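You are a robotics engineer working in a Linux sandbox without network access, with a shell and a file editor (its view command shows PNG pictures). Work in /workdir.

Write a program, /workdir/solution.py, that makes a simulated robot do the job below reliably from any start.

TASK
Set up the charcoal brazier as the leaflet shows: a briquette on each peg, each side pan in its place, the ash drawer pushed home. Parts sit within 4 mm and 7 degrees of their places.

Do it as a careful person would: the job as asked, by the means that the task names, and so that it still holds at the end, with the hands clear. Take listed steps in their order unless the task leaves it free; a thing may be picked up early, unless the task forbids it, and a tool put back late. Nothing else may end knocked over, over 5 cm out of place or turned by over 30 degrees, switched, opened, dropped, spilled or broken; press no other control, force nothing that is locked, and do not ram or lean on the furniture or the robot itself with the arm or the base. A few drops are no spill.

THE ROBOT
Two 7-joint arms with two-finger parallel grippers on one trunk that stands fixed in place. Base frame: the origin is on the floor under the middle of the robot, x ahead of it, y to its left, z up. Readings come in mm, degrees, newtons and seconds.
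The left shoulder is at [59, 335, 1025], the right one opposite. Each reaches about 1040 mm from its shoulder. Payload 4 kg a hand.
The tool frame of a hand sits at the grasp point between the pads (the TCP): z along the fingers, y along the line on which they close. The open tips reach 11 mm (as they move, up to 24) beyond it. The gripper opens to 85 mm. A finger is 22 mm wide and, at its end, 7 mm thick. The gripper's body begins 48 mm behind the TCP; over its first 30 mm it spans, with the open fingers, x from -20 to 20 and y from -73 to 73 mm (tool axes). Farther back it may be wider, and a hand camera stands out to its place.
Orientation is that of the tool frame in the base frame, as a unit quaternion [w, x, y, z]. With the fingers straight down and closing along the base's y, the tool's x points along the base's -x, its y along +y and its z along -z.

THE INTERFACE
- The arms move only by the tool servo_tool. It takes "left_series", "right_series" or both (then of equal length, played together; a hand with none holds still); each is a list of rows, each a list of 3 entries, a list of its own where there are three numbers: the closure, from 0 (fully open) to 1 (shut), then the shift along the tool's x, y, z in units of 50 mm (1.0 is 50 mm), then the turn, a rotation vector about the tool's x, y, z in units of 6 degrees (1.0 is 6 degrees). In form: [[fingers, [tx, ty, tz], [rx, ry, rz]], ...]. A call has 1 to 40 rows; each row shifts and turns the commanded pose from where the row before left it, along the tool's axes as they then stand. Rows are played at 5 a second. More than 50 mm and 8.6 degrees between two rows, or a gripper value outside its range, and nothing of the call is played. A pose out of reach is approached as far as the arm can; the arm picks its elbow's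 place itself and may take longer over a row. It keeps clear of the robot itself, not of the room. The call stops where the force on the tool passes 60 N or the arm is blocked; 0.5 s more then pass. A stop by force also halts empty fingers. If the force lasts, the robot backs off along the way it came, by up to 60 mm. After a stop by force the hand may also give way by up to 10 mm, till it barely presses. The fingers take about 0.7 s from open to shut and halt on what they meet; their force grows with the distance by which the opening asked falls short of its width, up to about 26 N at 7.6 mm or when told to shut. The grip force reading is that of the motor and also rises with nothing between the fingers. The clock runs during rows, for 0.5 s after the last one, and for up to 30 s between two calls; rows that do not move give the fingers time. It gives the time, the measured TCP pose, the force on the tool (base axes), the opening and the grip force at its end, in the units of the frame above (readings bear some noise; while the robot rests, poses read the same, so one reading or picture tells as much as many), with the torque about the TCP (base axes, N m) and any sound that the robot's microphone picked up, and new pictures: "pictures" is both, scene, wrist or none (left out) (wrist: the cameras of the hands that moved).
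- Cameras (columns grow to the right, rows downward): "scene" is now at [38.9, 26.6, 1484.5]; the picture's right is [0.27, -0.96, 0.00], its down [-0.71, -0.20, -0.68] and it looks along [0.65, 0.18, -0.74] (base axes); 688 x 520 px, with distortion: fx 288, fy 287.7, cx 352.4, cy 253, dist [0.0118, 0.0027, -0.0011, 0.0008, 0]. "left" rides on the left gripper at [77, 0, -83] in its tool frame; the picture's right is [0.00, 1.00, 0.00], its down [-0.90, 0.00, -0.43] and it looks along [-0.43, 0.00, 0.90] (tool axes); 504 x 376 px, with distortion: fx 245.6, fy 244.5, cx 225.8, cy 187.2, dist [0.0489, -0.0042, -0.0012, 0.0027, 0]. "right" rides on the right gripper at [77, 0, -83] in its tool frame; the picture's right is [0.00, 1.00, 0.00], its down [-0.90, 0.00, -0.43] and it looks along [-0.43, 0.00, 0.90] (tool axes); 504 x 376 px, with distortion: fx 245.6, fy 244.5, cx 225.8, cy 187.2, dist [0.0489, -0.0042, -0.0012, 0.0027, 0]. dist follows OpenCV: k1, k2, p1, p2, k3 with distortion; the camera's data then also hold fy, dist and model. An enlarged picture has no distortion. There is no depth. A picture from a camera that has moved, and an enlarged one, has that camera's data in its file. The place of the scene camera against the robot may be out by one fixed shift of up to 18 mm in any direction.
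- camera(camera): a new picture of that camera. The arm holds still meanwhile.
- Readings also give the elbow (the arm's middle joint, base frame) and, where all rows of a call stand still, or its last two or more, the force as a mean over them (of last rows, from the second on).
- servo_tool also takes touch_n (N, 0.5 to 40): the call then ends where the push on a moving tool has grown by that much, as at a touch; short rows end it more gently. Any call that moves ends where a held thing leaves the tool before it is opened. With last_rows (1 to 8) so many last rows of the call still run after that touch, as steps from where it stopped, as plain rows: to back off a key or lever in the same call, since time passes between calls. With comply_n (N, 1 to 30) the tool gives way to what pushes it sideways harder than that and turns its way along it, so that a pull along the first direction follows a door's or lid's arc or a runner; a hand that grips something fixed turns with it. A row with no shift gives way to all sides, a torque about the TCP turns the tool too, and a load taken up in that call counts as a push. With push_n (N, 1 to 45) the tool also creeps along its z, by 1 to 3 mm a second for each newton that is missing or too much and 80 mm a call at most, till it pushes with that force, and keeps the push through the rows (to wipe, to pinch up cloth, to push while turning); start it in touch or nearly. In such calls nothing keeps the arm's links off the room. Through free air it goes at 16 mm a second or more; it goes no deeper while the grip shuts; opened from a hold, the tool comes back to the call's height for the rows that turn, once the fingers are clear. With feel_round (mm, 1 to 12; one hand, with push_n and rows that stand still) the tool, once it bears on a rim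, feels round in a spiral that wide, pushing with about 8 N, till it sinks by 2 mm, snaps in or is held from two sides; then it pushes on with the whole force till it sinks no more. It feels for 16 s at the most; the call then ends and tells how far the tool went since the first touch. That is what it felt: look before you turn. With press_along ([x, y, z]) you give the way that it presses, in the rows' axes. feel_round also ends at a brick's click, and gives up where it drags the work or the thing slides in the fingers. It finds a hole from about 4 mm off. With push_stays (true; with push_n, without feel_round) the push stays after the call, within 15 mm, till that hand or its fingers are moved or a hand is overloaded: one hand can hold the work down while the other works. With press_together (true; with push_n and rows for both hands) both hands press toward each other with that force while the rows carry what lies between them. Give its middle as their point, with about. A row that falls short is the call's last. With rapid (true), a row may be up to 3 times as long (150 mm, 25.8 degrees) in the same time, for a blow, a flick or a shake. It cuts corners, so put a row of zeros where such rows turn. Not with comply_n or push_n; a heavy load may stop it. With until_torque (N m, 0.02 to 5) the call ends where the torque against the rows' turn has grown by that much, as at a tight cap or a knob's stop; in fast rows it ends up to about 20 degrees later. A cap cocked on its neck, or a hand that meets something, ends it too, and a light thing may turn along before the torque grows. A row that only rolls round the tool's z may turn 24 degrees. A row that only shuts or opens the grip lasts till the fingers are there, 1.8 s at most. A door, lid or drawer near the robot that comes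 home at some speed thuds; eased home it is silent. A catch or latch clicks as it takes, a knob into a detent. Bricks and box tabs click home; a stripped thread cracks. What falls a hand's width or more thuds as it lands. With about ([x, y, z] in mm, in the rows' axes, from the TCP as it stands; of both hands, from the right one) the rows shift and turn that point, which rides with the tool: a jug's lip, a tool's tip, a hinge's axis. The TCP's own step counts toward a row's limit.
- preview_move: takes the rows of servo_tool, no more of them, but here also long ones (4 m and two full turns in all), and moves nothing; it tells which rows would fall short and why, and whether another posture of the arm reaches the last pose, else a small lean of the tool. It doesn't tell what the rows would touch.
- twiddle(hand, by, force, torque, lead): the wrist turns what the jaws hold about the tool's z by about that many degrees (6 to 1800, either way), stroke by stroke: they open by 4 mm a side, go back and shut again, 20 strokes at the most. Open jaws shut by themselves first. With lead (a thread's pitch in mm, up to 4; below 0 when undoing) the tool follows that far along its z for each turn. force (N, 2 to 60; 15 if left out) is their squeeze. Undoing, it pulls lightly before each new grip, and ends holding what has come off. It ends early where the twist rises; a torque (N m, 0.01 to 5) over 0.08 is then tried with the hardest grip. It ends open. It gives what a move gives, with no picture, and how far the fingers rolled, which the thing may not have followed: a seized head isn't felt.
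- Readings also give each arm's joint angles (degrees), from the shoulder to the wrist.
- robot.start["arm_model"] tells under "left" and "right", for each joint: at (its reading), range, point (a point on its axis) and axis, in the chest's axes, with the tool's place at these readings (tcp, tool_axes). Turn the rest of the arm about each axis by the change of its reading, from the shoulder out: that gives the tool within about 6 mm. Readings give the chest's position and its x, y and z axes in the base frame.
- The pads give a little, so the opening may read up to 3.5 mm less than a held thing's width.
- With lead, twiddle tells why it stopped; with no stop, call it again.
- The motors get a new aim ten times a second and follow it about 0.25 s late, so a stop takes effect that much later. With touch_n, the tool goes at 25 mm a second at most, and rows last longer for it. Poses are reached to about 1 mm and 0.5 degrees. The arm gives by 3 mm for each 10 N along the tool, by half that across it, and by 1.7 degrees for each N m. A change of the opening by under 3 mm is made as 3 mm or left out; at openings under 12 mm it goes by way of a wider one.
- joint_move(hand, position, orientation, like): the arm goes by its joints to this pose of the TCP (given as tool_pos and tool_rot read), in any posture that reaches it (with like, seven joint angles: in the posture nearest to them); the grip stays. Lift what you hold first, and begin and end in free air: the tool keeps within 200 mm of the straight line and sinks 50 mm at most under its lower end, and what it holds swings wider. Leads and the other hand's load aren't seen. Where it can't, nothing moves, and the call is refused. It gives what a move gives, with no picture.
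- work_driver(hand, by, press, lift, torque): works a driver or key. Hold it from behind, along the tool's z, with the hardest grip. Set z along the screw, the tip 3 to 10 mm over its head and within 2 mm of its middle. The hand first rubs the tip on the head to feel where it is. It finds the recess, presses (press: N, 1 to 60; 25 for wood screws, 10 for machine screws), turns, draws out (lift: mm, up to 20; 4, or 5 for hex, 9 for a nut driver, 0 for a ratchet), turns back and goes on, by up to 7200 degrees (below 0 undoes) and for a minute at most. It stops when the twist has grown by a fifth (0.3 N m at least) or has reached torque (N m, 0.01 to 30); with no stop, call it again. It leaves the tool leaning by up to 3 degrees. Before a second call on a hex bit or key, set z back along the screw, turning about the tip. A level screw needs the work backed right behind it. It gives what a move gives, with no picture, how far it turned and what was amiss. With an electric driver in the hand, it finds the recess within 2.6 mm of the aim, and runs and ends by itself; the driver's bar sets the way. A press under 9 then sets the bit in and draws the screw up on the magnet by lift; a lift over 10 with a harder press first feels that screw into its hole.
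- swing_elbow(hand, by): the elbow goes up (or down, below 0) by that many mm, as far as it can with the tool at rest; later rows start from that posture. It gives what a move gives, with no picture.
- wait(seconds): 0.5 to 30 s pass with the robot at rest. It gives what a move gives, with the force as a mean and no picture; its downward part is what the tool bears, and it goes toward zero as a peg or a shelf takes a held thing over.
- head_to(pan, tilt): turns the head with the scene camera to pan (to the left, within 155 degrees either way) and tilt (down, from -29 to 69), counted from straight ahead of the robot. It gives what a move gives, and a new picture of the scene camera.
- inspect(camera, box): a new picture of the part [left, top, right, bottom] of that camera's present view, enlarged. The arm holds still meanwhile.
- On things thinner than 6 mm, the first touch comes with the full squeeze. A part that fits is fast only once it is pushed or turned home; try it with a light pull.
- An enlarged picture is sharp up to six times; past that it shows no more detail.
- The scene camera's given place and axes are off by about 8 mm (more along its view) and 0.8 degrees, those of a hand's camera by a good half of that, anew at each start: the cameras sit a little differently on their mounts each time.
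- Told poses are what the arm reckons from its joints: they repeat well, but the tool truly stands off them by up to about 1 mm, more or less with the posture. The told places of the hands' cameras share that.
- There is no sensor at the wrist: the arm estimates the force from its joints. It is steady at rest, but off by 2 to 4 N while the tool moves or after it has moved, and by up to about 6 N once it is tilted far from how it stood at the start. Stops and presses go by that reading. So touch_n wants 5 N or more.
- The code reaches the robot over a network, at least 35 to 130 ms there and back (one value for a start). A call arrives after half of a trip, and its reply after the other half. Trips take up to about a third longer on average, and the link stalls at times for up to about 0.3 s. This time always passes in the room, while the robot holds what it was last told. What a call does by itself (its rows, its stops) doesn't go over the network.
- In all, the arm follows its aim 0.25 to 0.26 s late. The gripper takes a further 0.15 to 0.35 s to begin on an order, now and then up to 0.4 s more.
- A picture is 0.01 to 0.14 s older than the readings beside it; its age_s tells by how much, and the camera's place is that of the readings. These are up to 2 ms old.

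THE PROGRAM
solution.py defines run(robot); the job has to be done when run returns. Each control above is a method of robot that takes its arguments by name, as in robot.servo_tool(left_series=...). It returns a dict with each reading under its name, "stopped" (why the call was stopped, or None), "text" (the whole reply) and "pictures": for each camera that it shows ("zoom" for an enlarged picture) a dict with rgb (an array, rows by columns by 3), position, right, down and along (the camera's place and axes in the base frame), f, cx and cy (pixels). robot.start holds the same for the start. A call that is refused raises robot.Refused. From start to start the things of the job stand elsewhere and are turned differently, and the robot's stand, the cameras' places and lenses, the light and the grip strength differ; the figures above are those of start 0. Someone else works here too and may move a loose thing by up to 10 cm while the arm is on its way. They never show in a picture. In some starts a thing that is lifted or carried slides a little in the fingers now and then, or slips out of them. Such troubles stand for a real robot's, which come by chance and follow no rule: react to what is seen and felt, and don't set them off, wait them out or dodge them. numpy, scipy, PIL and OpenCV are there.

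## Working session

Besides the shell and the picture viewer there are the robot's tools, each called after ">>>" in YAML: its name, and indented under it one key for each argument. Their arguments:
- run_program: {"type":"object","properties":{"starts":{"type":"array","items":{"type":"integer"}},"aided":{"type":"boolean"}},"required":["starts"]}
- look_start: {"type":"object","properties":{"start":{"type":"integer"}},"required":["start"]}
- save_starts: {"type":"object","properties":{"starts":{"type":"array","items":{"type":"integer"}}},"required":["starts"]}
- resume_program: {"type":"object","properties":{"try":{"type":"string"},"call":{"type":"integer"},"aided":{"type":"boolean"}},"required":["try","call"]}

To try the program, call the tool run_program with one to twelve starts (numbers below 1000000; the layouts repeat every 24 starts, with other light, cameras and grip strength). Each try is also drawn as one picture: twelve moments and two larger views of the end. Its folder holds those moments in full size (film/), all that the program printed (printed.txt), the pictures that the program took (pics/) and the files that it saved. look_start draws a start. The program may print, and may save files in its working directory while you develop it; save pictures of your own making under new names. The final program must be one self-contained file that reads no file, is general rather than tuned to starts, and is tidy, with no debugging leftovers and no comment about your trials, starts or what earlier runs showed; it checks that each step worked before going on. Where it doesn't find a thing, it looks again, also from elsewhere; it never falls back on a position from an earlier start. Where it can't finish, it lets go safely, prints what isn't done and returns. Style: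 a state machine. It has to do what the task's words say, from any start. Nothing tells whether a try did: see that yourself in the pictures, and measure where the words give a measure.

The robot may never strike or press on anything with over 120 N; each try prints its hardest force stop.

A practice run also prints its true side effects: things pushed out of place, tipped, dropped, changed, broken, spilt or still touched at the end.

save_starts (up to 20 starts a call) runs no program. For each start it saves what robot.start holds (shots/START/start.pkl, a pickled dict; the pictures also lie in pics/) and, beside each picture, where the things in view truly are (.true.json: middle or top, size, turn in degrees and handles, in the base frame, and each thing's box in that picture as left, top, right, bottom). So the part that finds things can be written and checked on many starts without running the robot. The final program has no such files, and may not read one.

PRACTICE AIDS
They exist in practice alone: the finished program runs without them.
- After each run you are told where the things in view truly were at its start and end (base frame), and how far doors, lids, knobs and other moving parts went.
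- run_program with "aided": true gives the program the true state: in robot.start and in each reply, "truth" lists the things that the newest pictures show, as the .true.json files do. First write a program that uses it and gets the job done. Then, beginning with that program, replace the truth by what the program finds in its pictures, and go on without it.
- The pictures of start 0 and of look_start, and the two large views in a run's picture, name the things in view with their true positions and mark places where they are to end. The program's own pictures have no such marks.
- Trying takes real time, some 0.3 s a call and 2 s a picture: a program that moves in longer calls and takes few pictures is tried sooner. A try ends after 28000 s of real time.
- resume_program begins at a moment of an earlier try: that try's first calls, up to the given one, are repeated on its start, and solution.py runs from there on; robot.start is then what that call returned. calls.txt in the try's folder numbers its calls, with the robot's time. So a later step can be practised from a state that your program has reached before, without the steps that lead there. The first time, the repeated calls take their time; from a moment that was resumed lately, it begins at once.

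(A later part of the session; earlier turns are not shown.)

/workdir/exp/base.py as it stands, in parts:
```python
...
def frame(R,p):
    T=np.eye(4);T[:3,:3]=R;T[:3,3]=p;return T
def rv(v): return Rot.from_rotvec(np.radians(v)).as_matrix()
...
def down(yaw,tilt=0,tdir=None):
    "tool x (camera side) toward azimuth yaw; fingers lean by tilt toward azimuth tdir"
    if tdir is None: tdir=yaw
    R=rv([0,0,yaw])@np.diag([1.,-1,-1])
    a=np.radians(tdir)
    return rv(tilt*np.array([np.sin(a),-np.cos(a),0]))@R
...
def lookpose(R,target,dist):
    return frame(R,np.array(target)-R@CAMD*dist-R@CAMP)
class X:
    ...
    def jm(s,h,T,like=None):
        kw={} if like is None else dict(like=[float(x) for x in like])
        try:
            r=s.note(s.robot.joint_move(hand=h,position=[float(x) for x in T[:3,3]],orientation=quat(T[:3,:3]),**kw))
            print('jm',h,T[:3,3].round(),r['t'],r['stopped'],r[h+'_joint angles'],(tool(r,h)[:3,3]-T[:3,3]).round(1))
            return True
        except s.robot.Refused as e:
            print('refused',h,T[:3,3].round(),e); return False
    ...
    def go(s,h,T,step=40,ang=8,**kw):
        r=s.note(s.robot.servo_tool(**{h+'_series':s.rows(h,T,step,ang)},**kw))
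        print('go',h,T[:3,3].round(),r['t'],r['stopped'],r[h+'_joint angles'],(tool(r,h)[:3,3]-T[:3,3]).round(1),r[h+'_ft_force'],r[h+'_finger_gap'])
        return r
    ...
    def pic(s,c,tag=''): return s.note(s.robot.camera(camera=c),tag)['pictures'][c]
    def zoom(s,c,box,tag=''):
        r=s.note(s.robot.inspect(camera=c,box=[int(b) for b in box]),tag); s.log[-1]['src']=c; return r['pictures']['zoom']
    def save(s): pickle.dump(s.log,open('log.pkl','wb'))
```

```bash
cd /workdir; ls runs/005_start11 | head; head -14 runs/005_start11/printed.txt; cat > exp/view.py <<'E'
import pickle,sys,numpy as np
from PIL import Image,ImageDraw
def load(run): return pickle.load(open(f'/workdir/runs/{run}/log.pkl','rb'))
def sheet(ims,name,cols=2,gamma=1.0,labels=None,scale=1.0):
    ims=[Image.fromarray((255*(np.asarray(i)/255.)**gamma).astype('uint8')) for i in ims]
    if scale!=1: ims=[i.resize((int(i.width*scale),int(i.height*scale)),Image.LANCZOS) for i in ims]
    w=max(i.width for i in ims);h=max(i.height for i in ims)
    o=Image.new('RGB',(w*cols,h*((len(ims)+cols-1)//cols)))
    for k,i in enumerate(ims):
        if labels is not None: ImageDraw.Draw(i).text((3,3),str(labels[k]),fill=(255,255,0))
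        o.paste(i,(w*(k%cols),h*(k//cols)))
    o.save(name)
if __name__=='__main__':
    L=load(sys.argv[1]); idx=[int(a) for a in sys.argv[4:]]
    if not idx:
        for i,l in enumerate(L): print(i,l['tag'],l['cam'],l['pic']['rgb'].shape,l['pic']['f'])
    else: sheet([L[i]['pic']['rgb'] for i in idx],'/workdir/m.png',int(sys.argv[2]),float(sys.argv[3]),idx)
E
python3 exp/view.py 005_start11 | awk '{printf "%s; ", $0}'; python3 exp/view.py 005_start11 3 0.6 0 1 3 5 7 9
```

```text
calls.txt
film
film.png
log.pkl
pics
printed.txt
solution.py
jm left [ 450.  400. 1100.] 11.6 None [9.8, 11.5, 25.6, 84.4, -5.1, 85.1, -74.0] [ 0.1 -0.5  0.5]
jm left [688. 411. 902.] 15.8 None [-23.3, 38.5, -22.8, 88.5, 20.4, 31.6, -6.9] [ 0.1  0.5 -0. ]
jm left [672. 441. 894.] 19.4 None [-0.2, 38.4, 20.6, 86.3, -27.4, 40.7, -57.0] [-0.5  0.3  0.3]
jm left [635. 411. 913.] 24.5 None [23.7, 43.6, 58.5, 89.4, -50.8, 58.5, -132.6] [ 0.1 -0.3  0. ]
jm left [756. 591. 962.] 32.2 None [-23.7, 46.9, -6.6, 56.3, 5.8, 51.9, -2.5] [-0.1  0.2 -0.1]
jm left [655. 578. 951.] 39.7 None [1.2, 41.6, 45.6, 77.5, -39.7, 55.3, -130.2] [-0.2  0.4 -0.1]
jm left [532. 489. 952.] 48.3 None [-48.7, 20.9, -30.7, 109.2, 2.8, 29.4, 19.7] [-0.1 -0.4 -0.3]
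jm left [480. 489. 936.] 57.4 None [-0.5, 21.2, 31.0, 106.0, -20.8, 48.8, -138.1] [-0.6  0.  -0.3]
jm left [564. 588. 928.] 62.1 None [-45.8, 49.4, -27.8, 59.1, 7.3, 81.9, -65.9] [-0.4 -0.2 -0.4]
jm left [564. 390. 928.] 69.8 None [-16.6, 36.9, -31.5, 85.0, 35.7, 69.4, 65.2] [ 0.  -0.1 -0.4]
jm left [ 683.  160. 1042.] 74.8 None [34.1, 31.6, 27.0, 72.0, -10.2, 55.0, -9.4] [-0.3 -0.3  0.2]
jm left [ 584.  160. 1026.] 83.1 None [-9.0, 32.6, -50.8, 80.1, 35.7, 68.0, 134.9] [ 0.3 -0.4 -0.2]
jm left [ 715.  365. 1002.] 95.2 None [-19.5, 62.7, -22.2, 19.8, -10.1, 103.5, -83.8] [0.  0.4 0. ]
refused left [715. 476. 873.] it found no way there; nothing moved
0 grate top left (376, 504, 3) 245.6; 1 grate top zoom (376, 504, 3) 612.2; 2 grate left (376, 504, 3) 245.6; 3 grate zoom (376, 504, 3) 612.2; 4 grate left (376, 504, 3) 245.6; 5 grate zoom (376, 504, 3) 612.2; 6 plate top left (376, 504, 3) 245.6; 7 plate top zoom (376, 504, 3) 493.0; 8 plate left (376, 504, 3) 245.6; 9 plate zoom (376, 504, 3) 493.0; 10 drawer top left (376, 504, 3) 245.6; 11 drawer top zoom (376, 504, 3) 395.9; 12 drawer left (376, 504, 3) 245.6; 13 drawer zoom (376, 504, 3) 395.9; 14 drawer left (376, 504, 3) 245.6; 15 drawer zoom (376, 504, 3) 395.9; 16 drawer left (376, 504, 3) 245.6; 17 drawer zoom (376, 504, 3) 395.9; 18 brazier top left (376, 504, 3) 245.6; 19 brazier top zoom (376, 504, 3) 323.5; 20 brazier left (376, 504, 3) 245.6; 21 brazier zoom (376, 504, 3) 323.5; 22 brazier slot left (376, 504, 3) 245.6; 23 brazier slot zoom (376, 504, 3) 323.5; 24 pan top right (376, 504, 3) 245.6; 25 pan top zoom (376, 504, 3) 395.9; 26 pan right (376, 504, 3) 245.6; 27 pan zoom (376, 504, 3) 395.9; 28 pan right (376, 504, 3) 245.6; 29 pan zoom (376, 504, 3) 395.9; 30 briq top right (376, 504, 3) 245.6; 31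 briq top zoom (376, 504, 3) 493.0; 32 briq right (376, 504, 3) 245.6; 33 briq zoom (376, 504, 3) 493.0; 34 pans right (376, 504, 3) 245.6; 35 pans zoom (376, 504, 3) 323.5; 
```

View /workdir/m.png

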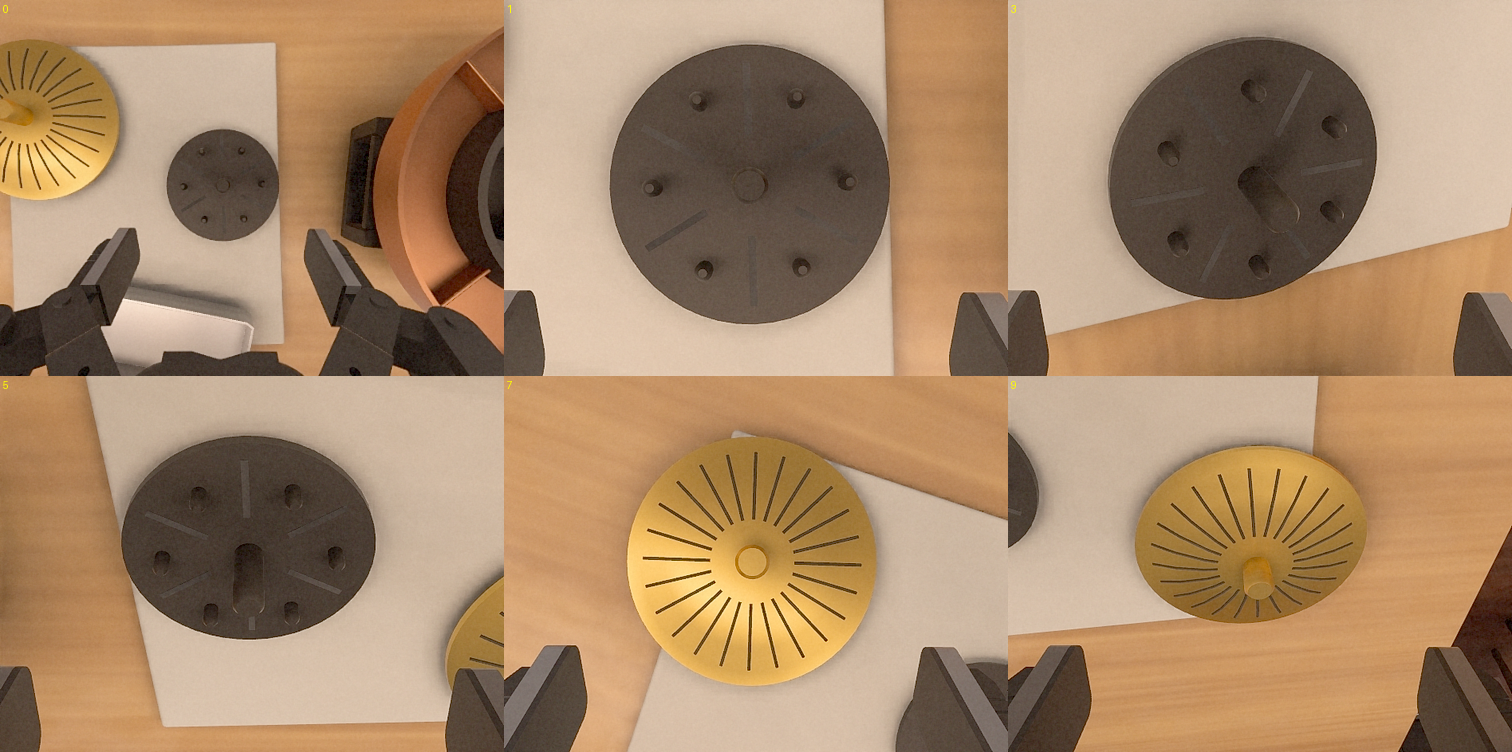

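```bash
cd /workdir; python3 exp/view.py 005_start11 3 0.6 11 13 15 17 19 21 23 22 20;  cp m.png m1.png; python3 exp/view.py 005_start11 3 0.7 25 27 29 31 33 35
```

```text
(no output)
```

View /workdir/m1.png

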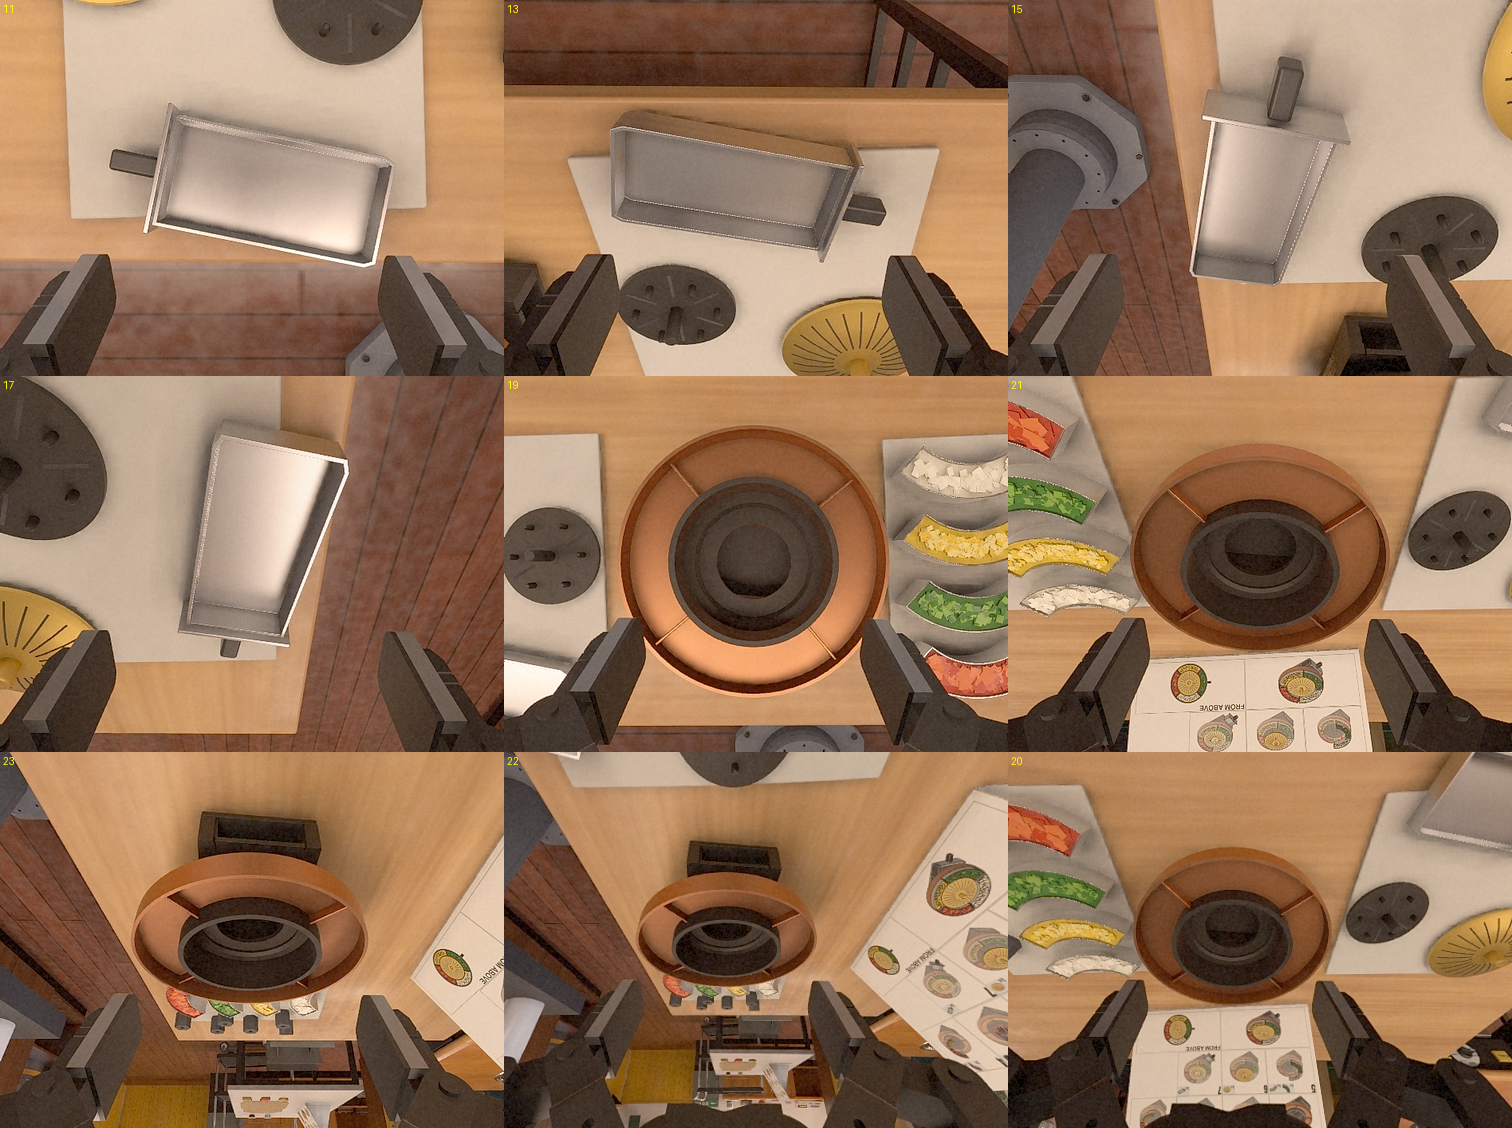

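View /workdir/m.png

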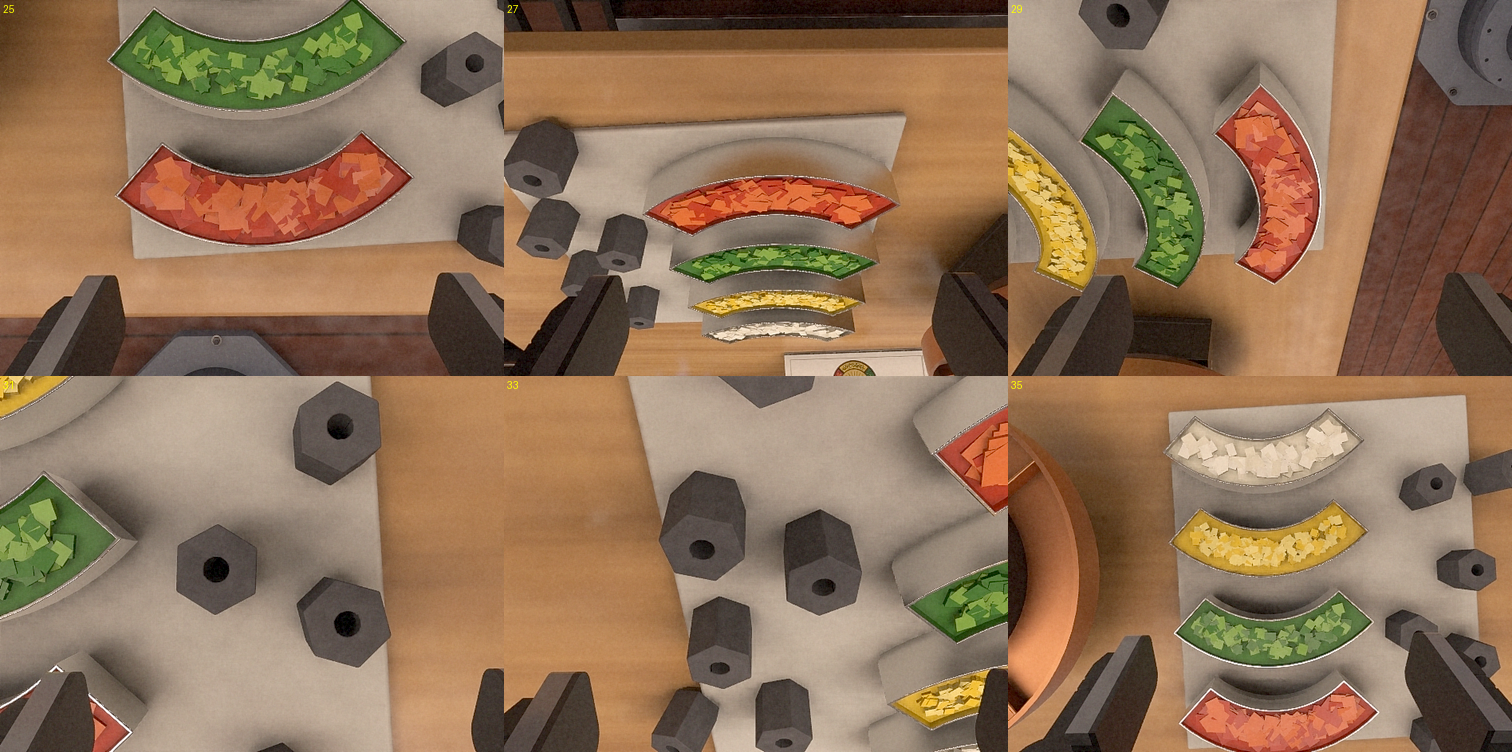

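```bash
cd /workdir; cat > exp/vis.py <<'E'
import numpy as np, cv2
from base import *
from scipy.optimize import least_squares
def inv(T): return np.linalg.inv(T)
def ap(T,P): return np.asarray(P)@T[:3,:3].T+T[:3,3]
def tw(x): return frame(rv(x[3:6]),x[:3])
def lathe(prof,n=48,a0=0,a1=360):
    full=a1-a0==360
    a=np.radians(np.linspace(a0,a1,n+1)); m=len(prof)
    k=n if full else n+1
    V=np.array([[r*np.cos(t),r*np.sin(t),z] for t in a[:k] for r,z in prof])
    F=[[i*m+j,(i+1)%k*m+j,(i+1)%k*m+(j+1)%m,i*m+(j+1)%m] for i in range(n) for j in range(m)]
    if not full: F+=[list(range(m)),list(range(n*m+m-1,n*m-1,-1))]
    return V,F
def prism(poly,z0,z1):
    n=len(poly); V=np.array([[x,y,z] for z in (z0,z1) for x,y in poly],float)
    return V,[[i,(i+1)%n,n+(i+1)%n,n+i] for i in range(n)]+[list(range(n-1,-1,-1)),list(range(n,2*n))]
def box(x0,x1,y0,y1,z0,z1): return prism([(x0,y0),(x1,y0),(x1,y1),(x0,y1)],z0,z1)
def moved(s,T): return ap(T,s[0]),s[1]
class Mesh:
    def __init__(s,solids,step=4):
        V=[];F=[];o=0
        for v,f in solids: V.append(v);F+=[[i+o for i in q] for q in f];o+=len(v)
        s.V=V=np.vstack(V); s.tri=np.array([[f[0],f[i],f[i+1]] for f in F for i in range(1,len(f)-1)])
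        N=np.array([np.cross(V[f],np.roll(V[f],-1,0)).sum(0) for f in F]); N/=np.linalg.norm(N,axis=1,keepdims=True)+1e-9
        E={}
        for k,f in enumerate(F):
            for a,b in zip(f,f[1:]+f[:1]): E.setdefault((min(a,b),max(a,b)),[]).append(k)
        S=[]
        for (a,b),fs in E.items():
            L=np.linalg.norm(V[a]-V[b])
            if L<0.5 or len(fs)<2 or np.abs(N[fs]).sum(1).min()<.5 or N[fs[0]]@N[fs[1]]>.9999: continue
            n=max(1,int(round(L/step)))
            S+=[(a,b,fs[0],fs[1],(i+.5)/n) for i in range(n)]
        S=np.array(S); s.a,s.b=S[:,0].astype(int),S[:,1].astype(int); s.t=S[:,4:]
        s.n1,s.n2=N[S[:,2].astype(int)],N[S[:,3].astype(int)]; s.sharp=(s.n1*s.n2).sum(1)<.85
        s.P=s.pts(V); s.D=V[s.b]-V[s.a]; s.D/=np.linalg.norm(s.D,axis=1,keepdims=True)
    def pts(s,V): return V[s.a]*(1-s.t)+V[s.b]*s.t
def hidden(eye,P,tris,eps=.6):
    t=tris-eye; a,b,c=t[:,0],t[:,1],t[:,2]; det=(a*np.cross(b,c)).sum(1); k=det<-1e-6
    a,b,c,det=a[k],b[k],c[k],det[k]; d=P-eye; L=np.linalg.norm(d,axis=1,keepdims=True); d=d/L
    u,v,w=d@np.cross(a,b).T,d@np.cross(b,c).T,d@np.cross(c,a).T
    return ((u<0)&(v<0)&(w<0)&(det>(u+v+w)*(L-eps))).any(1)
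class View:
    def __init__(s,l):
        p=l['pic']; s.rgb=p['rgb']; s.cam=l.get('src',l['cam'])
        R=Rot.from_matrix(np.c_[p['right'],p['down'],p['along']]).as_matrix()
        s.told=frame(R,p['position']); s.T=s.told; s.f=np.array([p['f'],p.get('fy',p['f'])]); s.c=np.array([p['cx'],p['cy']]); s.dist=np.array(p.get('dist',[0]*5),float)
        s.tool=l.get(s.cam); s.gap=l['gap'][s.cam=='right']
        s.img=cv2.GaussianBlur(np.log(s.rgb.astype('float32')+12),(0,0),.7)
    def proj(s,P,T=None):
        T=s.T if T is None else T
        q=(P-T[:3,3])@T[:3,:3]; z=np.maximum(q[:,2],1); x,y=q[:,0]/z,q[:,1]/z; r=np.minimum(x*x+y*y,4); k1,k2,p1,p2,k3=s.dist
        g=1+r*(k1+r*(k2+r*k3))
        return np.c_[x*g+2*p1*x*y+p2*(r+2*x*x),y*g+p1*(r+2*y*y)+2*p2*x*y]*s.f+s.c
    def ray(s,uv):
        K=np.array([[s.f[0],0,s.c[0]],[0,s.f[1],s.c[1]],[0,0,1]])
        n=cv2.undistortPoints(np.array(uv,float).reshape(-1,1,2),K,s.dist).reshape(-1,2)
        return np.c_[n,np.ones(len(n))]@s.T[:3,:3].T
    def onz(s,uv,z):
        d=s.ray(uv); return s.T[:3,3]+d*((z-s.T[2,3])/d[:,2:])
def fingers(gap,m=3):
    dy=37-(85.4-gap)/2; tip=np.sqrt(57.5**2-dy**2)-33; g=gap/2; o=[box(-40,40,-45,45,-140,-58)]
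    for sg in (1,-1):
        for x,y0,y1,z0,z1 in [(11,g,g+8,tip-38,tip),(15,g,g+32,tip-55,tip-22),(20,g-12,g+35,tip-90,tip-38)]:
            a,b=sorted([sg*(y0-m),sg*(y1+m)]); o.append(box(-x-m,x+m,a,b,z0,z1+m))
    M=Mesh(o[1:],50); return M.V[M.tri]
def visible(v,M,T,others=(),V=None):
    V=M.V if V is None else V
    eye=ap(inv(T),v.T[:3,3]); P=M.pts(V); d=eye-P
    f1,f2=(d*M.n1).sum(1)>0,(d*M.n2).sum(1)>0
    k=np.flatnonzero((f1!=f2)|(M.sharp&f1))
    uv=v.proj(ap(T,P[k])); h,w=v.rgb.shape[:2]
    k=k[(uv[:,0]>3)&(uv[:,1]>3)&(uv[:,0]<w-4)&(uv[:,1]<h-4)]
    k=k[~hidden(eye,P[k],V[M.tri])]
    for t in others: k=k[~hidden(v.T[:3,3],ap(T,P[k]),t)]
    return k
def search(v,uv,nrm,R):
    o=np.arange(-R-1,R+1.01,.5); tg=np.c_[-nrm[:,1],nrm[:,0]]; prof=0
    for t in (-1.5,0,1.5):
        xy=(uv[:,None]+tg[:,None]*t+nrm[:,None]*o[None,:,None]).astype('float32')
        prof=prof+cv2.remap(v.img,xy[...,0],xy[...,1],cv2.INTER_LINEAR,borderMode=cv2.BORDER_REPLICATE)/3
    g=np.linalg.norm(prof[:,2:]-prof[:,:-2],axis=2); o=o[1:-1]
    pk=(g[:,1:-1]>=g[:,:-2])&(g[:,1:-1]>g[:,2:])
    sc=np.minimum(g[:,1:-1],.25)**.7*pk*np.exp(-.5*(o[1:-1]/(R*.6))**2)
    j=sc.argmax(1)+1; i=np.arange(len(uv)); a,b,c=g[i,j-1],g[i,j],g[i,j+1]
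    return o[j]+.25*(a-c)/np.minimum(a-2*b+c,-1e-6),b*(sc.max(1)>0)
def draw(v,items,z=2,gamma=.6,others=()):
    im=cv2.resize((255*(v.rgb/255.)**gamma).astype('uint8'),None,fx=z,fy=z,interpolation=cv2.INTER_CUBIC)
    for M,T in items:
        k=visible(v,M,T,others)
        if len(k)==0: continue
        for u in (v.proj(ap(T,M.P[k]))+.5)*z-.5: cv2.circle(im,(int(round(u[0]*8)),int(round(u[1]*8))),8,(0,255,255),-1,cv2.LINE_AA,3)
    return im
def shapefit(objs,views,mount,radii,fixmount=False,prior=None):
    """objs: dicts name,fn(params)->solids,par(dict),free(list),pose[x,y,z,yaw],pfree,views(idx list)"""
    def pose(p): return frame(rv([0,0,p[3]]),p[:3])
    slots=[];x0=[]
    for o in objs:
        for k in o['free']: slots.append((o['par'],k))
        for k in o['pfree']: slots.append((o['pose'],k))
    if not fixmount:
        for c in mount:
            for k in range(6): slots.append((mount[c],k))
    for d,k in [(mount.setdefault('pp',[0.,0.]),0),(mount['pp'],1)][:0]: slots.append((d,k))
    def put(x):
        for (d,k),a in zip(slots,x): d[k]=a
    mount.pop('pp',None)
    for R in radii:
        x0=np.array([d[k] for d,k in slots],float); obs=[]
        for o in objs:
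            M=Mesh(o['fn'](**o['par']),o.get('step',3)); T=pose(o['pose'])
            for i in o['views']:
                v=views[i]; v.T=v.told@tw(mount[v.cam])
                k=visible(v,M,T,[ap(v.tool,fingers(v.gap))] if v.tool is not None else [])
                if len(k)==0: continue
                uv=v.proj(ap(T,M.P[k])); d=v.proj(ap(T,M.P[k]+M.D[k]*.1))-uv; d/=np.linalg.norm(d,axis=1,keepdims=True)+1e-9; n=np.c_[-d[:,1],d[:,0]]
                off,g=search(v,uv,n,R); ok=g>.03
                obs.append((o,M,v,k[ok],(uv+n*off[:,None])[ok],n[ok],np.minimum(g[ok]/.12,1)))
        def res(x):
            put(x); out=[];c={}
            for o,M,v,k,uv,n,w in obs:
                if id(o) not in c: c[id(o)]=ap(pose(o['pose']),M.pts(np.vstack([s[0] for s in o['fn'](**o['par'])])))
                out.append(((v.proj(c[id(o)][k],v.told@tw(mount[v.cam]))-uv)*n).sum(1)*w)
            return np.concatenate(out+[(x-x0)*.3])
        r=least_squares(res,x0,loss='cauchy',f_scale=max(.4,R/6),max_nfev=8,diff_step=None); put(r.x)
        print('R',R,'n',len(r.fun),'med',np.median(np.abs(r.fun)).round(3))
    for v in views: 
        if v.cam in mount: v.T=v.told@tw(mount[v.cam])
    for o in objs: print(o['name'],np.round(o['pose'],2),{k:round(float(a),2) for k,a in o['par'].items()})
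    print({c:np.round(m,3).tolist() for c,m in mount.items()})
    return [(Mesh(o['fn'](**o['par']),o.get('step',3)),pose(o['pose'])) for o in objs]
E
cat > exp/g1.py <<'E'
from vis import *
from view import *
L=load('005_start11'); views=[View(l) for l in L]
def disc(r,h): return [lathe([(0,0),(r,0),(r,h),(0,h)],64)]
def plate(r,h): return [lathe([(0,0),(r,0),(r,h),(0,h+.1)],64)]
def tray(ro,ri,z0,z1,rb,rbi,zf): return [lathe([(rb,z0),(ro,z0),(ro,z1),(ri,z1),(ri,zf),(rb,zf)],96),lathe([(rbi,60),(rb,60),(rb,108),(rbi,108)],64)]
mount={'left':[0.]*6}
objs=[dict(name='g',fn=disc,par=dict(r=60,h=5),free=[],pose=[721,411,748,0],pfree=[],views=[0,1,2,3,4,5,10,11,13,18,19,20,21]),
dict(name='p',fn=plate,par=dict(r=81,h=4),free=[],pose=[786,602,748,0],pfree=[],views=[0,6,7,8,9,12])]
it=shapefit(objs,views,mount,[16,12,8,5])
objs[0].update(free=['r','h'],pfree=[0,1]);objs[1].update(free=['r','h'],pfree=[0,1])
it=shapefit(objs,views,mount,[4,3,2])
pickle.dump(mount,open('mount11.pkl','wb'))
# ray hits: tray circles
v=views[19]
b=dict(name='b',fn=tray,par=dict(ro=131.5,ri=127.5,z0=70,z1=96,rb=78,rbi=70,zf=74),free=['ro','ri','z0','z1','rb','rbi','zf'],pose=[715,160,740,0],pfree=[0,1],views=[0,18,19,20,21,22,23])
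it+=shapefit([b],views,mount,[6,4,3,2],True)
sheet([draw(views[i],it) for i in (3,9,21,23)],'/workdir/m.png')
E
cd exp; time python3 g1.py
```

```text
R 16 n 3428 med 0.953
R 12 n 3426 med 0.851
R 8 n 3424 med 0.824
R 5 n 3430 med 0.734
g [721 411 748   0] {'r': 60.0, 'h': 5.0}
p [786 602 748   0] {'r': 81.0, 'h': 4.0}
{'left': [1.293, 0.466, -4.248, -0.162, 0.521, -0.484]}
R 4 n 3433 med 0.308
R 3 n 3431 med 0.278
R 2 n 3385 med 0.267
g [721.34 412.02 748.     0.  ] {'r': 59.91, 'h': 6.03}
p [786.26 602.73 748.     0.  ] {'r': 80.87, 'h': 8.49}
{'left': [0.598, -1.272, -6.168, -0.465, 0.591, -0.427]}
R 6 n 8012 med 1.091
R 4 n 7618 med 0.642
R 3 n 7720 med 0.383
R 2 n 7778 med 0.332
b [715.11 160.56 740.     0.  ] {'ro': 127.78, 'ri': 127.73, 'z0': 71.0, 'z1': 104.43, 'rb': 75.48, 'rbi': 71.99, 'zf': 81.47}
{'left': [0.598, -1.272, -6.168, -0.465, 0.591, -0.427]}
real	0m5.425s
user	0m8.097s
sys	0m0.495s
```

View /workdir/m.png

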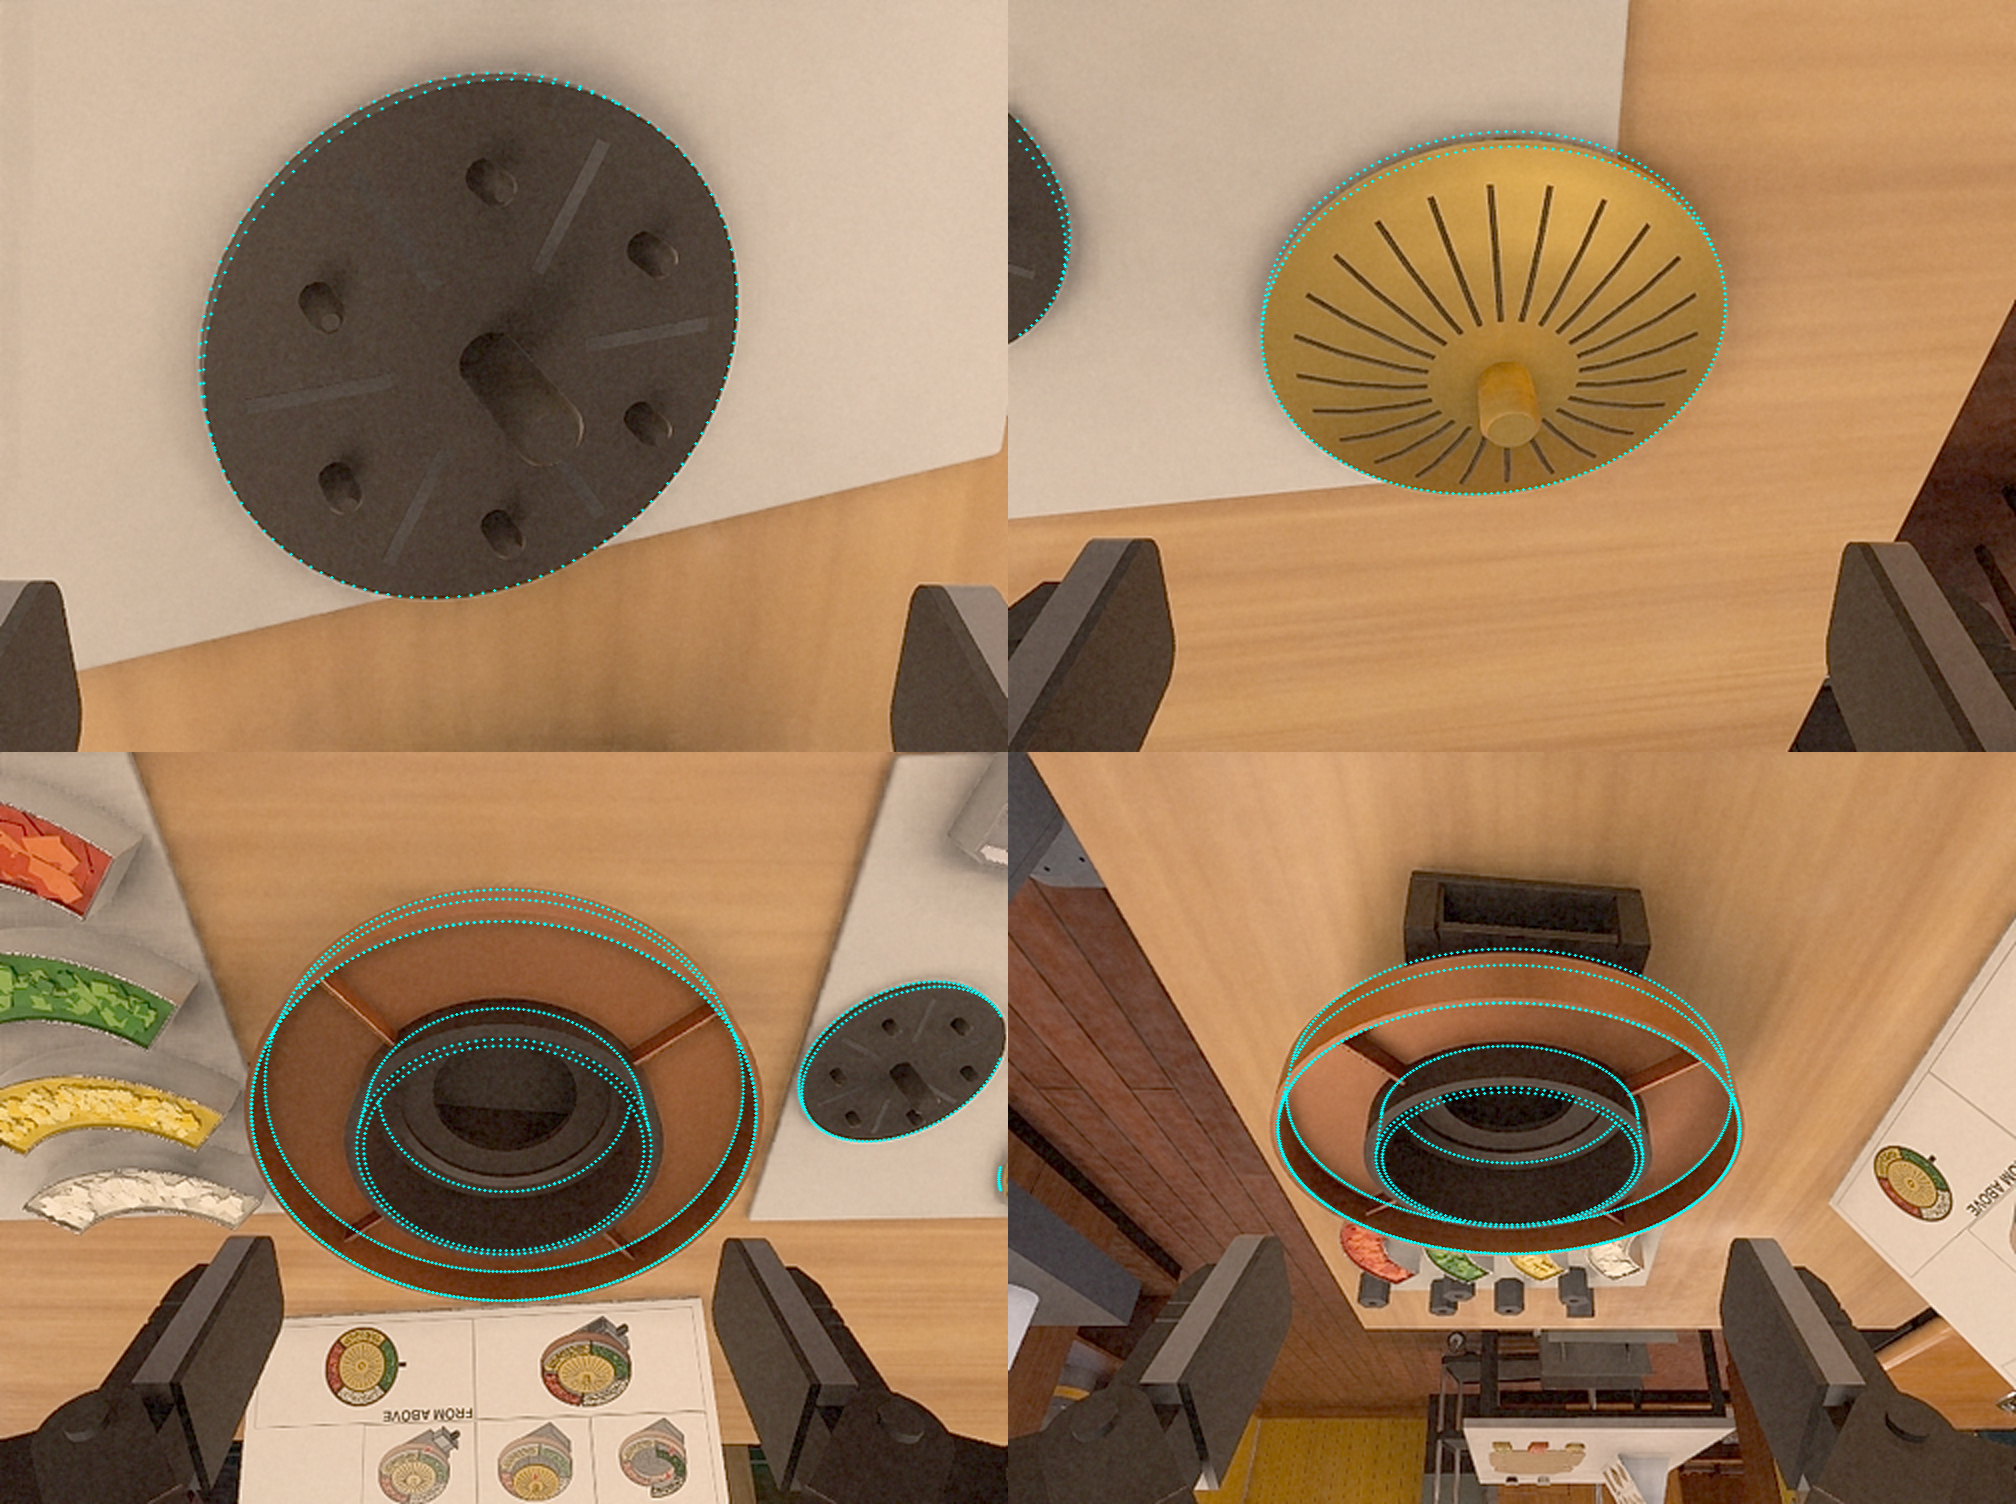

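```bash
cd /workdir; cat > exp/e2.py <<'E'
def zoomat(x,h,P,z,tag):
    c=[l for l in x.log if l['cam']==h][-1]['pic']; v=np.array(P)-c['position']; d=v@c['along']
    u=c['cx']+c['f']*(v@c['right'])/d; w=c['cy']+c['f']*(v@c['down'])/d
    W,H=c['rgb'].shape[1]/2/z,c['rgb'].shape[0]/2/z
    u=np.clip(u,W,c['rgb'].shape[1]-W);w=np.clip(w,H,c['rgb'].shape[0]-H)
    x.zoom(h,[u-W,w-H,u+W,w+H],tag)
def run(robot):
    x=X(robot)
    G=[721,411,765];B=[715,160,820];P=[786,602,770];D=[564,489,765]
    def view(h,R,tg,dist,tag,zs,up=120):
        T=lookpose(R,tg,dist); U=T.copy();U[2,3]+=up
        if x.jm(h,U):
            x.go(h,T); x.pic(h,tag)
            for p,z in zs: zoomat(x,h,p,z,tag)
            x.go(h,U)
    x.jm('right',frame(down(90),[450,-350,1100]))
    # camera under the hand, looking along tdir
    def low(tdir,tilt): return down(tdir+180,tilt,tdir)
    view('left',low(-30,48),B,300,'brazier side',[([640,200,800],2),([600,230,830],4),([700,280,770],3),([690,170,840],3)])
    view('left',low(-95,45),[725,270,770],170,'slot',[([725,270,765],2),([765,270,765],4),([685,275,765],4)],150)
    view('left',low(-60,45),[725,270,770],190,'slot',[([725,270,765],2)],150)
    view('left',low(25,52),P,260,'plate side',[(P,2.3),([720,570,752],6),([786,602,790],6)])
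    view('left',low(0,50),G,220,'grate side',[(G,2.8),([685,411,757],6),([721,411,785],6)])
    view('left',low(0,52),D,200,'drawer side',[(D,1.6),([580,570,765],4),([545,400,765],4)])
    view('left',low(-80,50),[580,570,765],190,'drawer front',[([580,570,765],3)])
    view('left',down(0,25),B,240,'brazier top',[([715,160,800],2),([715+75,160-90,830],4),([715-90,160-75,830],4)],10)
    view('left',down(0,0),[715,160,800],260,'brazier obl',[([715,160,800],2.2)],10)
    view('left',down(90,10,0),[715,160,800],260,'brazier obl',[([715,160,800],2.2)],10)
    view('left',down(0,25),[580,570,765],200,'drawer top',[([580,570,765],2.5),([545,400,765],2.5)],50)
    x.jm('left',frame(down(90),[400,550,1100]))
    K=[587,-108,770];Q=[559,-253,770]
    view('right',low(10,50),K,200,'pan side',[(K,1.8),([600,-25,770],5),([556,-108,770],5)])
    view('right',down(0,25),K,190,'pan top',[(K,1.3),([600,-40,782],4),(Q,4)],30)
    view('right',low(0,45),Q,150,'briq side',[(Q,4)])
    view('right',down(0,25),Q,180,'briq top',[(Q,5)],30)
    # the left gripper as the right camera sees it
    x.jm('right',frame(down(90),[450,-350,1100]))
    x.jm('left',frame(down(90),[480,150,1050]))
    x.jm('left',frame(down(100),[480,150,1050]))
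    T=lookpose(low(90,60),[480,150,1100],330)
    x.jm('right',T)
    for g in (0,.55,1):
        x.fingers('left',g); x.fingers('left',g); x.pic('right','gripper'); zoomat(x,'right',[480,150,1090],2,'gripper'); x.pic('left','own')
    x.fingers('left',.55)
    x.go('left',frame(down(0),[480,150,1050])); x.pic('right','gripper'); zoomat(x,'right',[480,150,1130],1.5,'gripper')
    x.save()
E
cat exp/base.py exp/e2.py > solution.py
```

```text
(no output)
```

>>> run_program:
  starts: [11]

```text
start 11: the program ran to its end; ended at 172 s after 114 calls; force stops 0; side effects: none; picture: runs/006_start11/film.png
truly, at the start (base frame, mm): charcoal brazier middle [715.0, 160.0, 794.0], turned -95.0 degrees; ash drawer middle [564.0, 489.0, 765.0], turned -101.0 degrees; fire grate middle [721.0, 411.0, 770.0], turned -88.0 degrees; charcoal briquette middle [559.0, -253.0, 766.0], turned -160.0 degrees; charcoal briquette middle [637.0, -280.0, 766.0], turned -76.0 degrees; charcoal briquette middle [660.0, -228.0, 766.0], turned -92.0 degrees; charcoal briquette middle [716.0, -278.0, 766.0], turned 93.0 degrees; charcoal briquette middle [791.0, -243.0, 766.0], turned 135.0 degrees; charcoal briquette middle [805.0, -308.0, 763.0], turned 18.0 degrees; corn side pan middle [743.0, -100.0, 766.0], turned -87.0 degrees; kimchi side pan middle [587.0, -108.0, 766.0], turned -87.0 degrees; garlic side pan middle [821.0, -96.0, 766.0], turned -87.0 degrees; chilli side pan middle [665.0, -104.0, 766.0], turned -87.0 degrees; domed grill plate middle [786.0, 602.0, 772.0], turned -176.0 degrees
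truly, at the end (base frame, mm): charcoal brazier middle [715.0, 160.0, 794.0], turned -95.0 degrees; ash drawer middle [564.0, 489.0, 765.0], turned -101.0 degrees; fire grate middle [721.0, 411.0, 770.0], turned -88.0 degrees; charcoal briquette middle [559.0, -253.0, 766.0], turned -160.0 degrees; charcoal briquette middle [637.0, -280.0, 766.0], turned -76.0 degrees; charcoal briquette middle [660.0, -228.0, 766.0], turned -92.0 degrees; charcoal briquette middle [716.0, -278.0, 766.0], turned 93.0 degrees; charcoal briquette middle [791.0, -243.0, 766.0], turned 135.0 degrees; charcoal briquette middle [805.0, -308.0, 763.0], turned 18.0 degrees; corn side pan middle [743.0, -100.0, 766.0], turned -87.0 degrees; kimchi side pan middle [587.0, -108.0, 766.0], turned -87.0 degrees; garlic side pan middle [821.0, -96.0, 766.0], turned -87.0 degrees; chilli side pan middle [665.0, -104.0, 766.0], turned -87.0 degrees; domed grill plate middle [786.0, 602.0, 772.0], turned -176.0 degrees
.2  0.1  0.2]
go left [547. 570. 857.] 92.5 None [-59.3, 39.2, -37.9, 106.4, 27.6, 20.8, 8.6] [ 1.  -0.3 -0.6] [0.7, -0.6, -1.1] 85.3
go left [547. 570. 907.] 94.2 None [-63.5, 35.3, -44.6, 103.1, 25.5, 29.4, 9.0] [-0.5 -0.4  0.8] [-0.4, -0.1, 0.8] 85.3
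jm left [ 400.  550. 1100.] 98.2 None [-20.3, 12.4, 16.3, 82.7, -3.3, 85.2, -53.2] [ 0.5 -0.6 -0.1]
jm right [ 508. -122.  946.] 104.5 None [-95.0, -34.4, -108.5, 134.0, 40.9, -23.9, 111.7] [-0.2  0.1  0.1]
go right [ 508. -122.  826.] 106.1 None [-103.7, -60.6, -116.7, 138.6, 25.1, -48.4, 110.9] [-0.  -1.2 -0.1] [0.6, 0.5, 2.7] 85.3
go right [ 508. -122.  946.] 108.5 None [-95.2, -33.8, -109.5, 133.7, 39.5, -22.6, 113.4] [0.3 0.4 0.3] [1.8, 1.1, 2.1] 85.3
jm right [ 554. -108.  882.] 114.2 None [-114.3, -41.8, -121.7, 105.3, -50.1, 33.3, 16.4] [-0.1  0.2  0.4]
go right [ 554. -108.  852.] 115.2 None [-117.3, -43.4, -126.5, 107.4, -55.1, 28.7, 20.6] [-0.4 -1.1 -0.3] [0.2, 0.4, 1.3] 85.3
go right [ 554. -108.  882.] 116.9 None [-113.9, -42.3, -121.1, 105.0, -50.4, 33.8, 16.1] [0.9 1.1 0.6] [0.6, 1.1, 0.7] 85.3
jm right [ 531. -253.  936.] 125.9 None [-33.1, 33.0, -68.6, 134.3, 112.4, 47.5, 61.3] [-0.5  0.1  0.3]
go right [ 531. -253.  816.] 128.1 None [-21.3, 57.0, -55.6, 139.7, 136.7, 69.0, 45.1] [ 1.1 -0.6  0.7] [1.3, 0.2, 3.0] 85.3
go right [ 531. -253.  936.] 129.7 None [-33.0, 32.6, -67.9, 134.5, 113.1, 46.8, 60.6] [-0.6 -0.6 -0.3] [0.8, 0.0, 0.7] 85.3
jm right [ 526. -253.  872.] 136.0 None [15.9, 23.2, 3.7, 122.5, 23.2, 10.5, -34.6] [ 0.2  0.4 -0.7]
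go right [ 526. -253.  842.] 136.9 None [17.3, 27.1, 6.3, 124.1, 23.7, 5.0, -35.4] [-0.1  0.3  0.7] [-0.1, 0.3, 2.1] 85.3
go right [ 526. -253.  872.] 138.1 None [14.3, 23.1, 2.2, 122.2, 22.5, 11.4, -34.0] [-0.9 -1.1  0.1] [0.3, -0.5, 1.0] 85.3
jm right [ 450. -350. 1100.] 144.8 None [-34.0, 14.4, -40.6, 83.7, 9.3, 85.4, 83.5] [-0.1  0.1 -0.6]
jm left [ 480.  150. 1050.] 148.4 None [31.8, 20.7, 12.8, 80.3, -4.3, 79.6, -109.2] [ 0.5 -0.1  0.5]
jm left [ 480.  150. 1050.] 149.6 None [37.4, 21.1, 21.2, 80.6, -7.5, 79.7, -116.2] [ 0.6 -0.4 -0.4]
jm right [ 480.  -69. 1151.] 158.2 None [-3.8, 18.0, -3.6, 94.5, -60.8, 78.9, -70.5] [ 0.3 -0.4 -0.1]
grip left 0 159.2 85.3 0.1
grip left 0 160.3 85.3 0.1
grip left 0.55 162.4 37.9 0.1
grip left 0.55 163.4 37.9 0.1
grip left 1 165.6 0.0 18.3
grip left 1 166.7 0.0 18.2
grip left 0.55 168.8 37.9 0.1
go left [ 480.  150. 1050.] 172.0 None [23.6, 20.5, 1.2, 80.4, -0.7, 79.0, -22.4] [-0.2  0.9 -0.3] [-1.5, 0.0, -0.4] 37.9
```

```bash
cd /workdir; ls runs; R=$(ls runs | tail -1); grep -E "refused|grip" runs/$R/printed.txt; python3 exp/view.py $R | awk '{NF=NF-4; printf "%s; ", $0}'
```

```text
003_start2
004_start5
005_start11
006_start11
refused left [750. 160. 962.] it found no way there; nothing moved
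grip left 0 159.2 85.3 0.1
grip left 0 160.3 85.3 0.1
grip left 0.55 162.4 37.9 0.1
grip left 0.55 163.4 37.9 0.1
grip left 1 165.6 0.0 18.3
grip left 1 166.7 0.0 18.2
grip left 0.55 168.8 37.9 0.1
0 brazier side left; 1 brazier side zoom; 2 brazier side zoom; 3 brazier side zoom; 4 brazier side zoom; 5 slot left; 6 slot zoom; 7 slot zoom; 8 slot zoom; 9 slot left; 10 slot zoom; 11 plate side left; 12 plate side zoom; 13 plate side zoom; 14 plate side zoom; 15 grate side left; 16 grate side zoom; 17 grate side zoom; 18 grate side zoom; 19 drawer side left; 20 drawer side zoom; 21 drawer side zoom; 22 drawer side zoom; 23 drawer front left; 24 drawer front zoom; 25 brazier top left; 26 brazier top zoom; 27 brazier top zoom; 28 brazier top zoom; 29 brazier obl left; 30 brazier obl zoom; 31 drawer top left; 32 drawer top zoom; 33 drawer top zoom; 34 pan side right; 35 pan side zoom; 36 pan side zoom; 37 pan side zoom; 38 pan top right; 39 pan top zoom; 40 pan top zoom; 41 pan top zoom; 42 briq side right; 43 briq side zoom; 44 briq top right; 45 briq top zoom; 46 gripper right; 47 gripper zoom; 48 own left; 49 gripper right; 50 gripper zoom; 51 own left; 52 gripper right; 53 gripper zoom; 54 own left; 55 gripper right; 56 gripper zoom; 
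```

```bash
cd /workdir; python3 exp/view.py 006_start11 3 0.55 1 2 3 4 6 7 8 10 26 27 30 28;  cp m.png m1.png; python3 exp/view.py 006_start11 3 0.6 12 13 14 16 17 18 20 21 22 24 32 33
```

```text
(no output)
```

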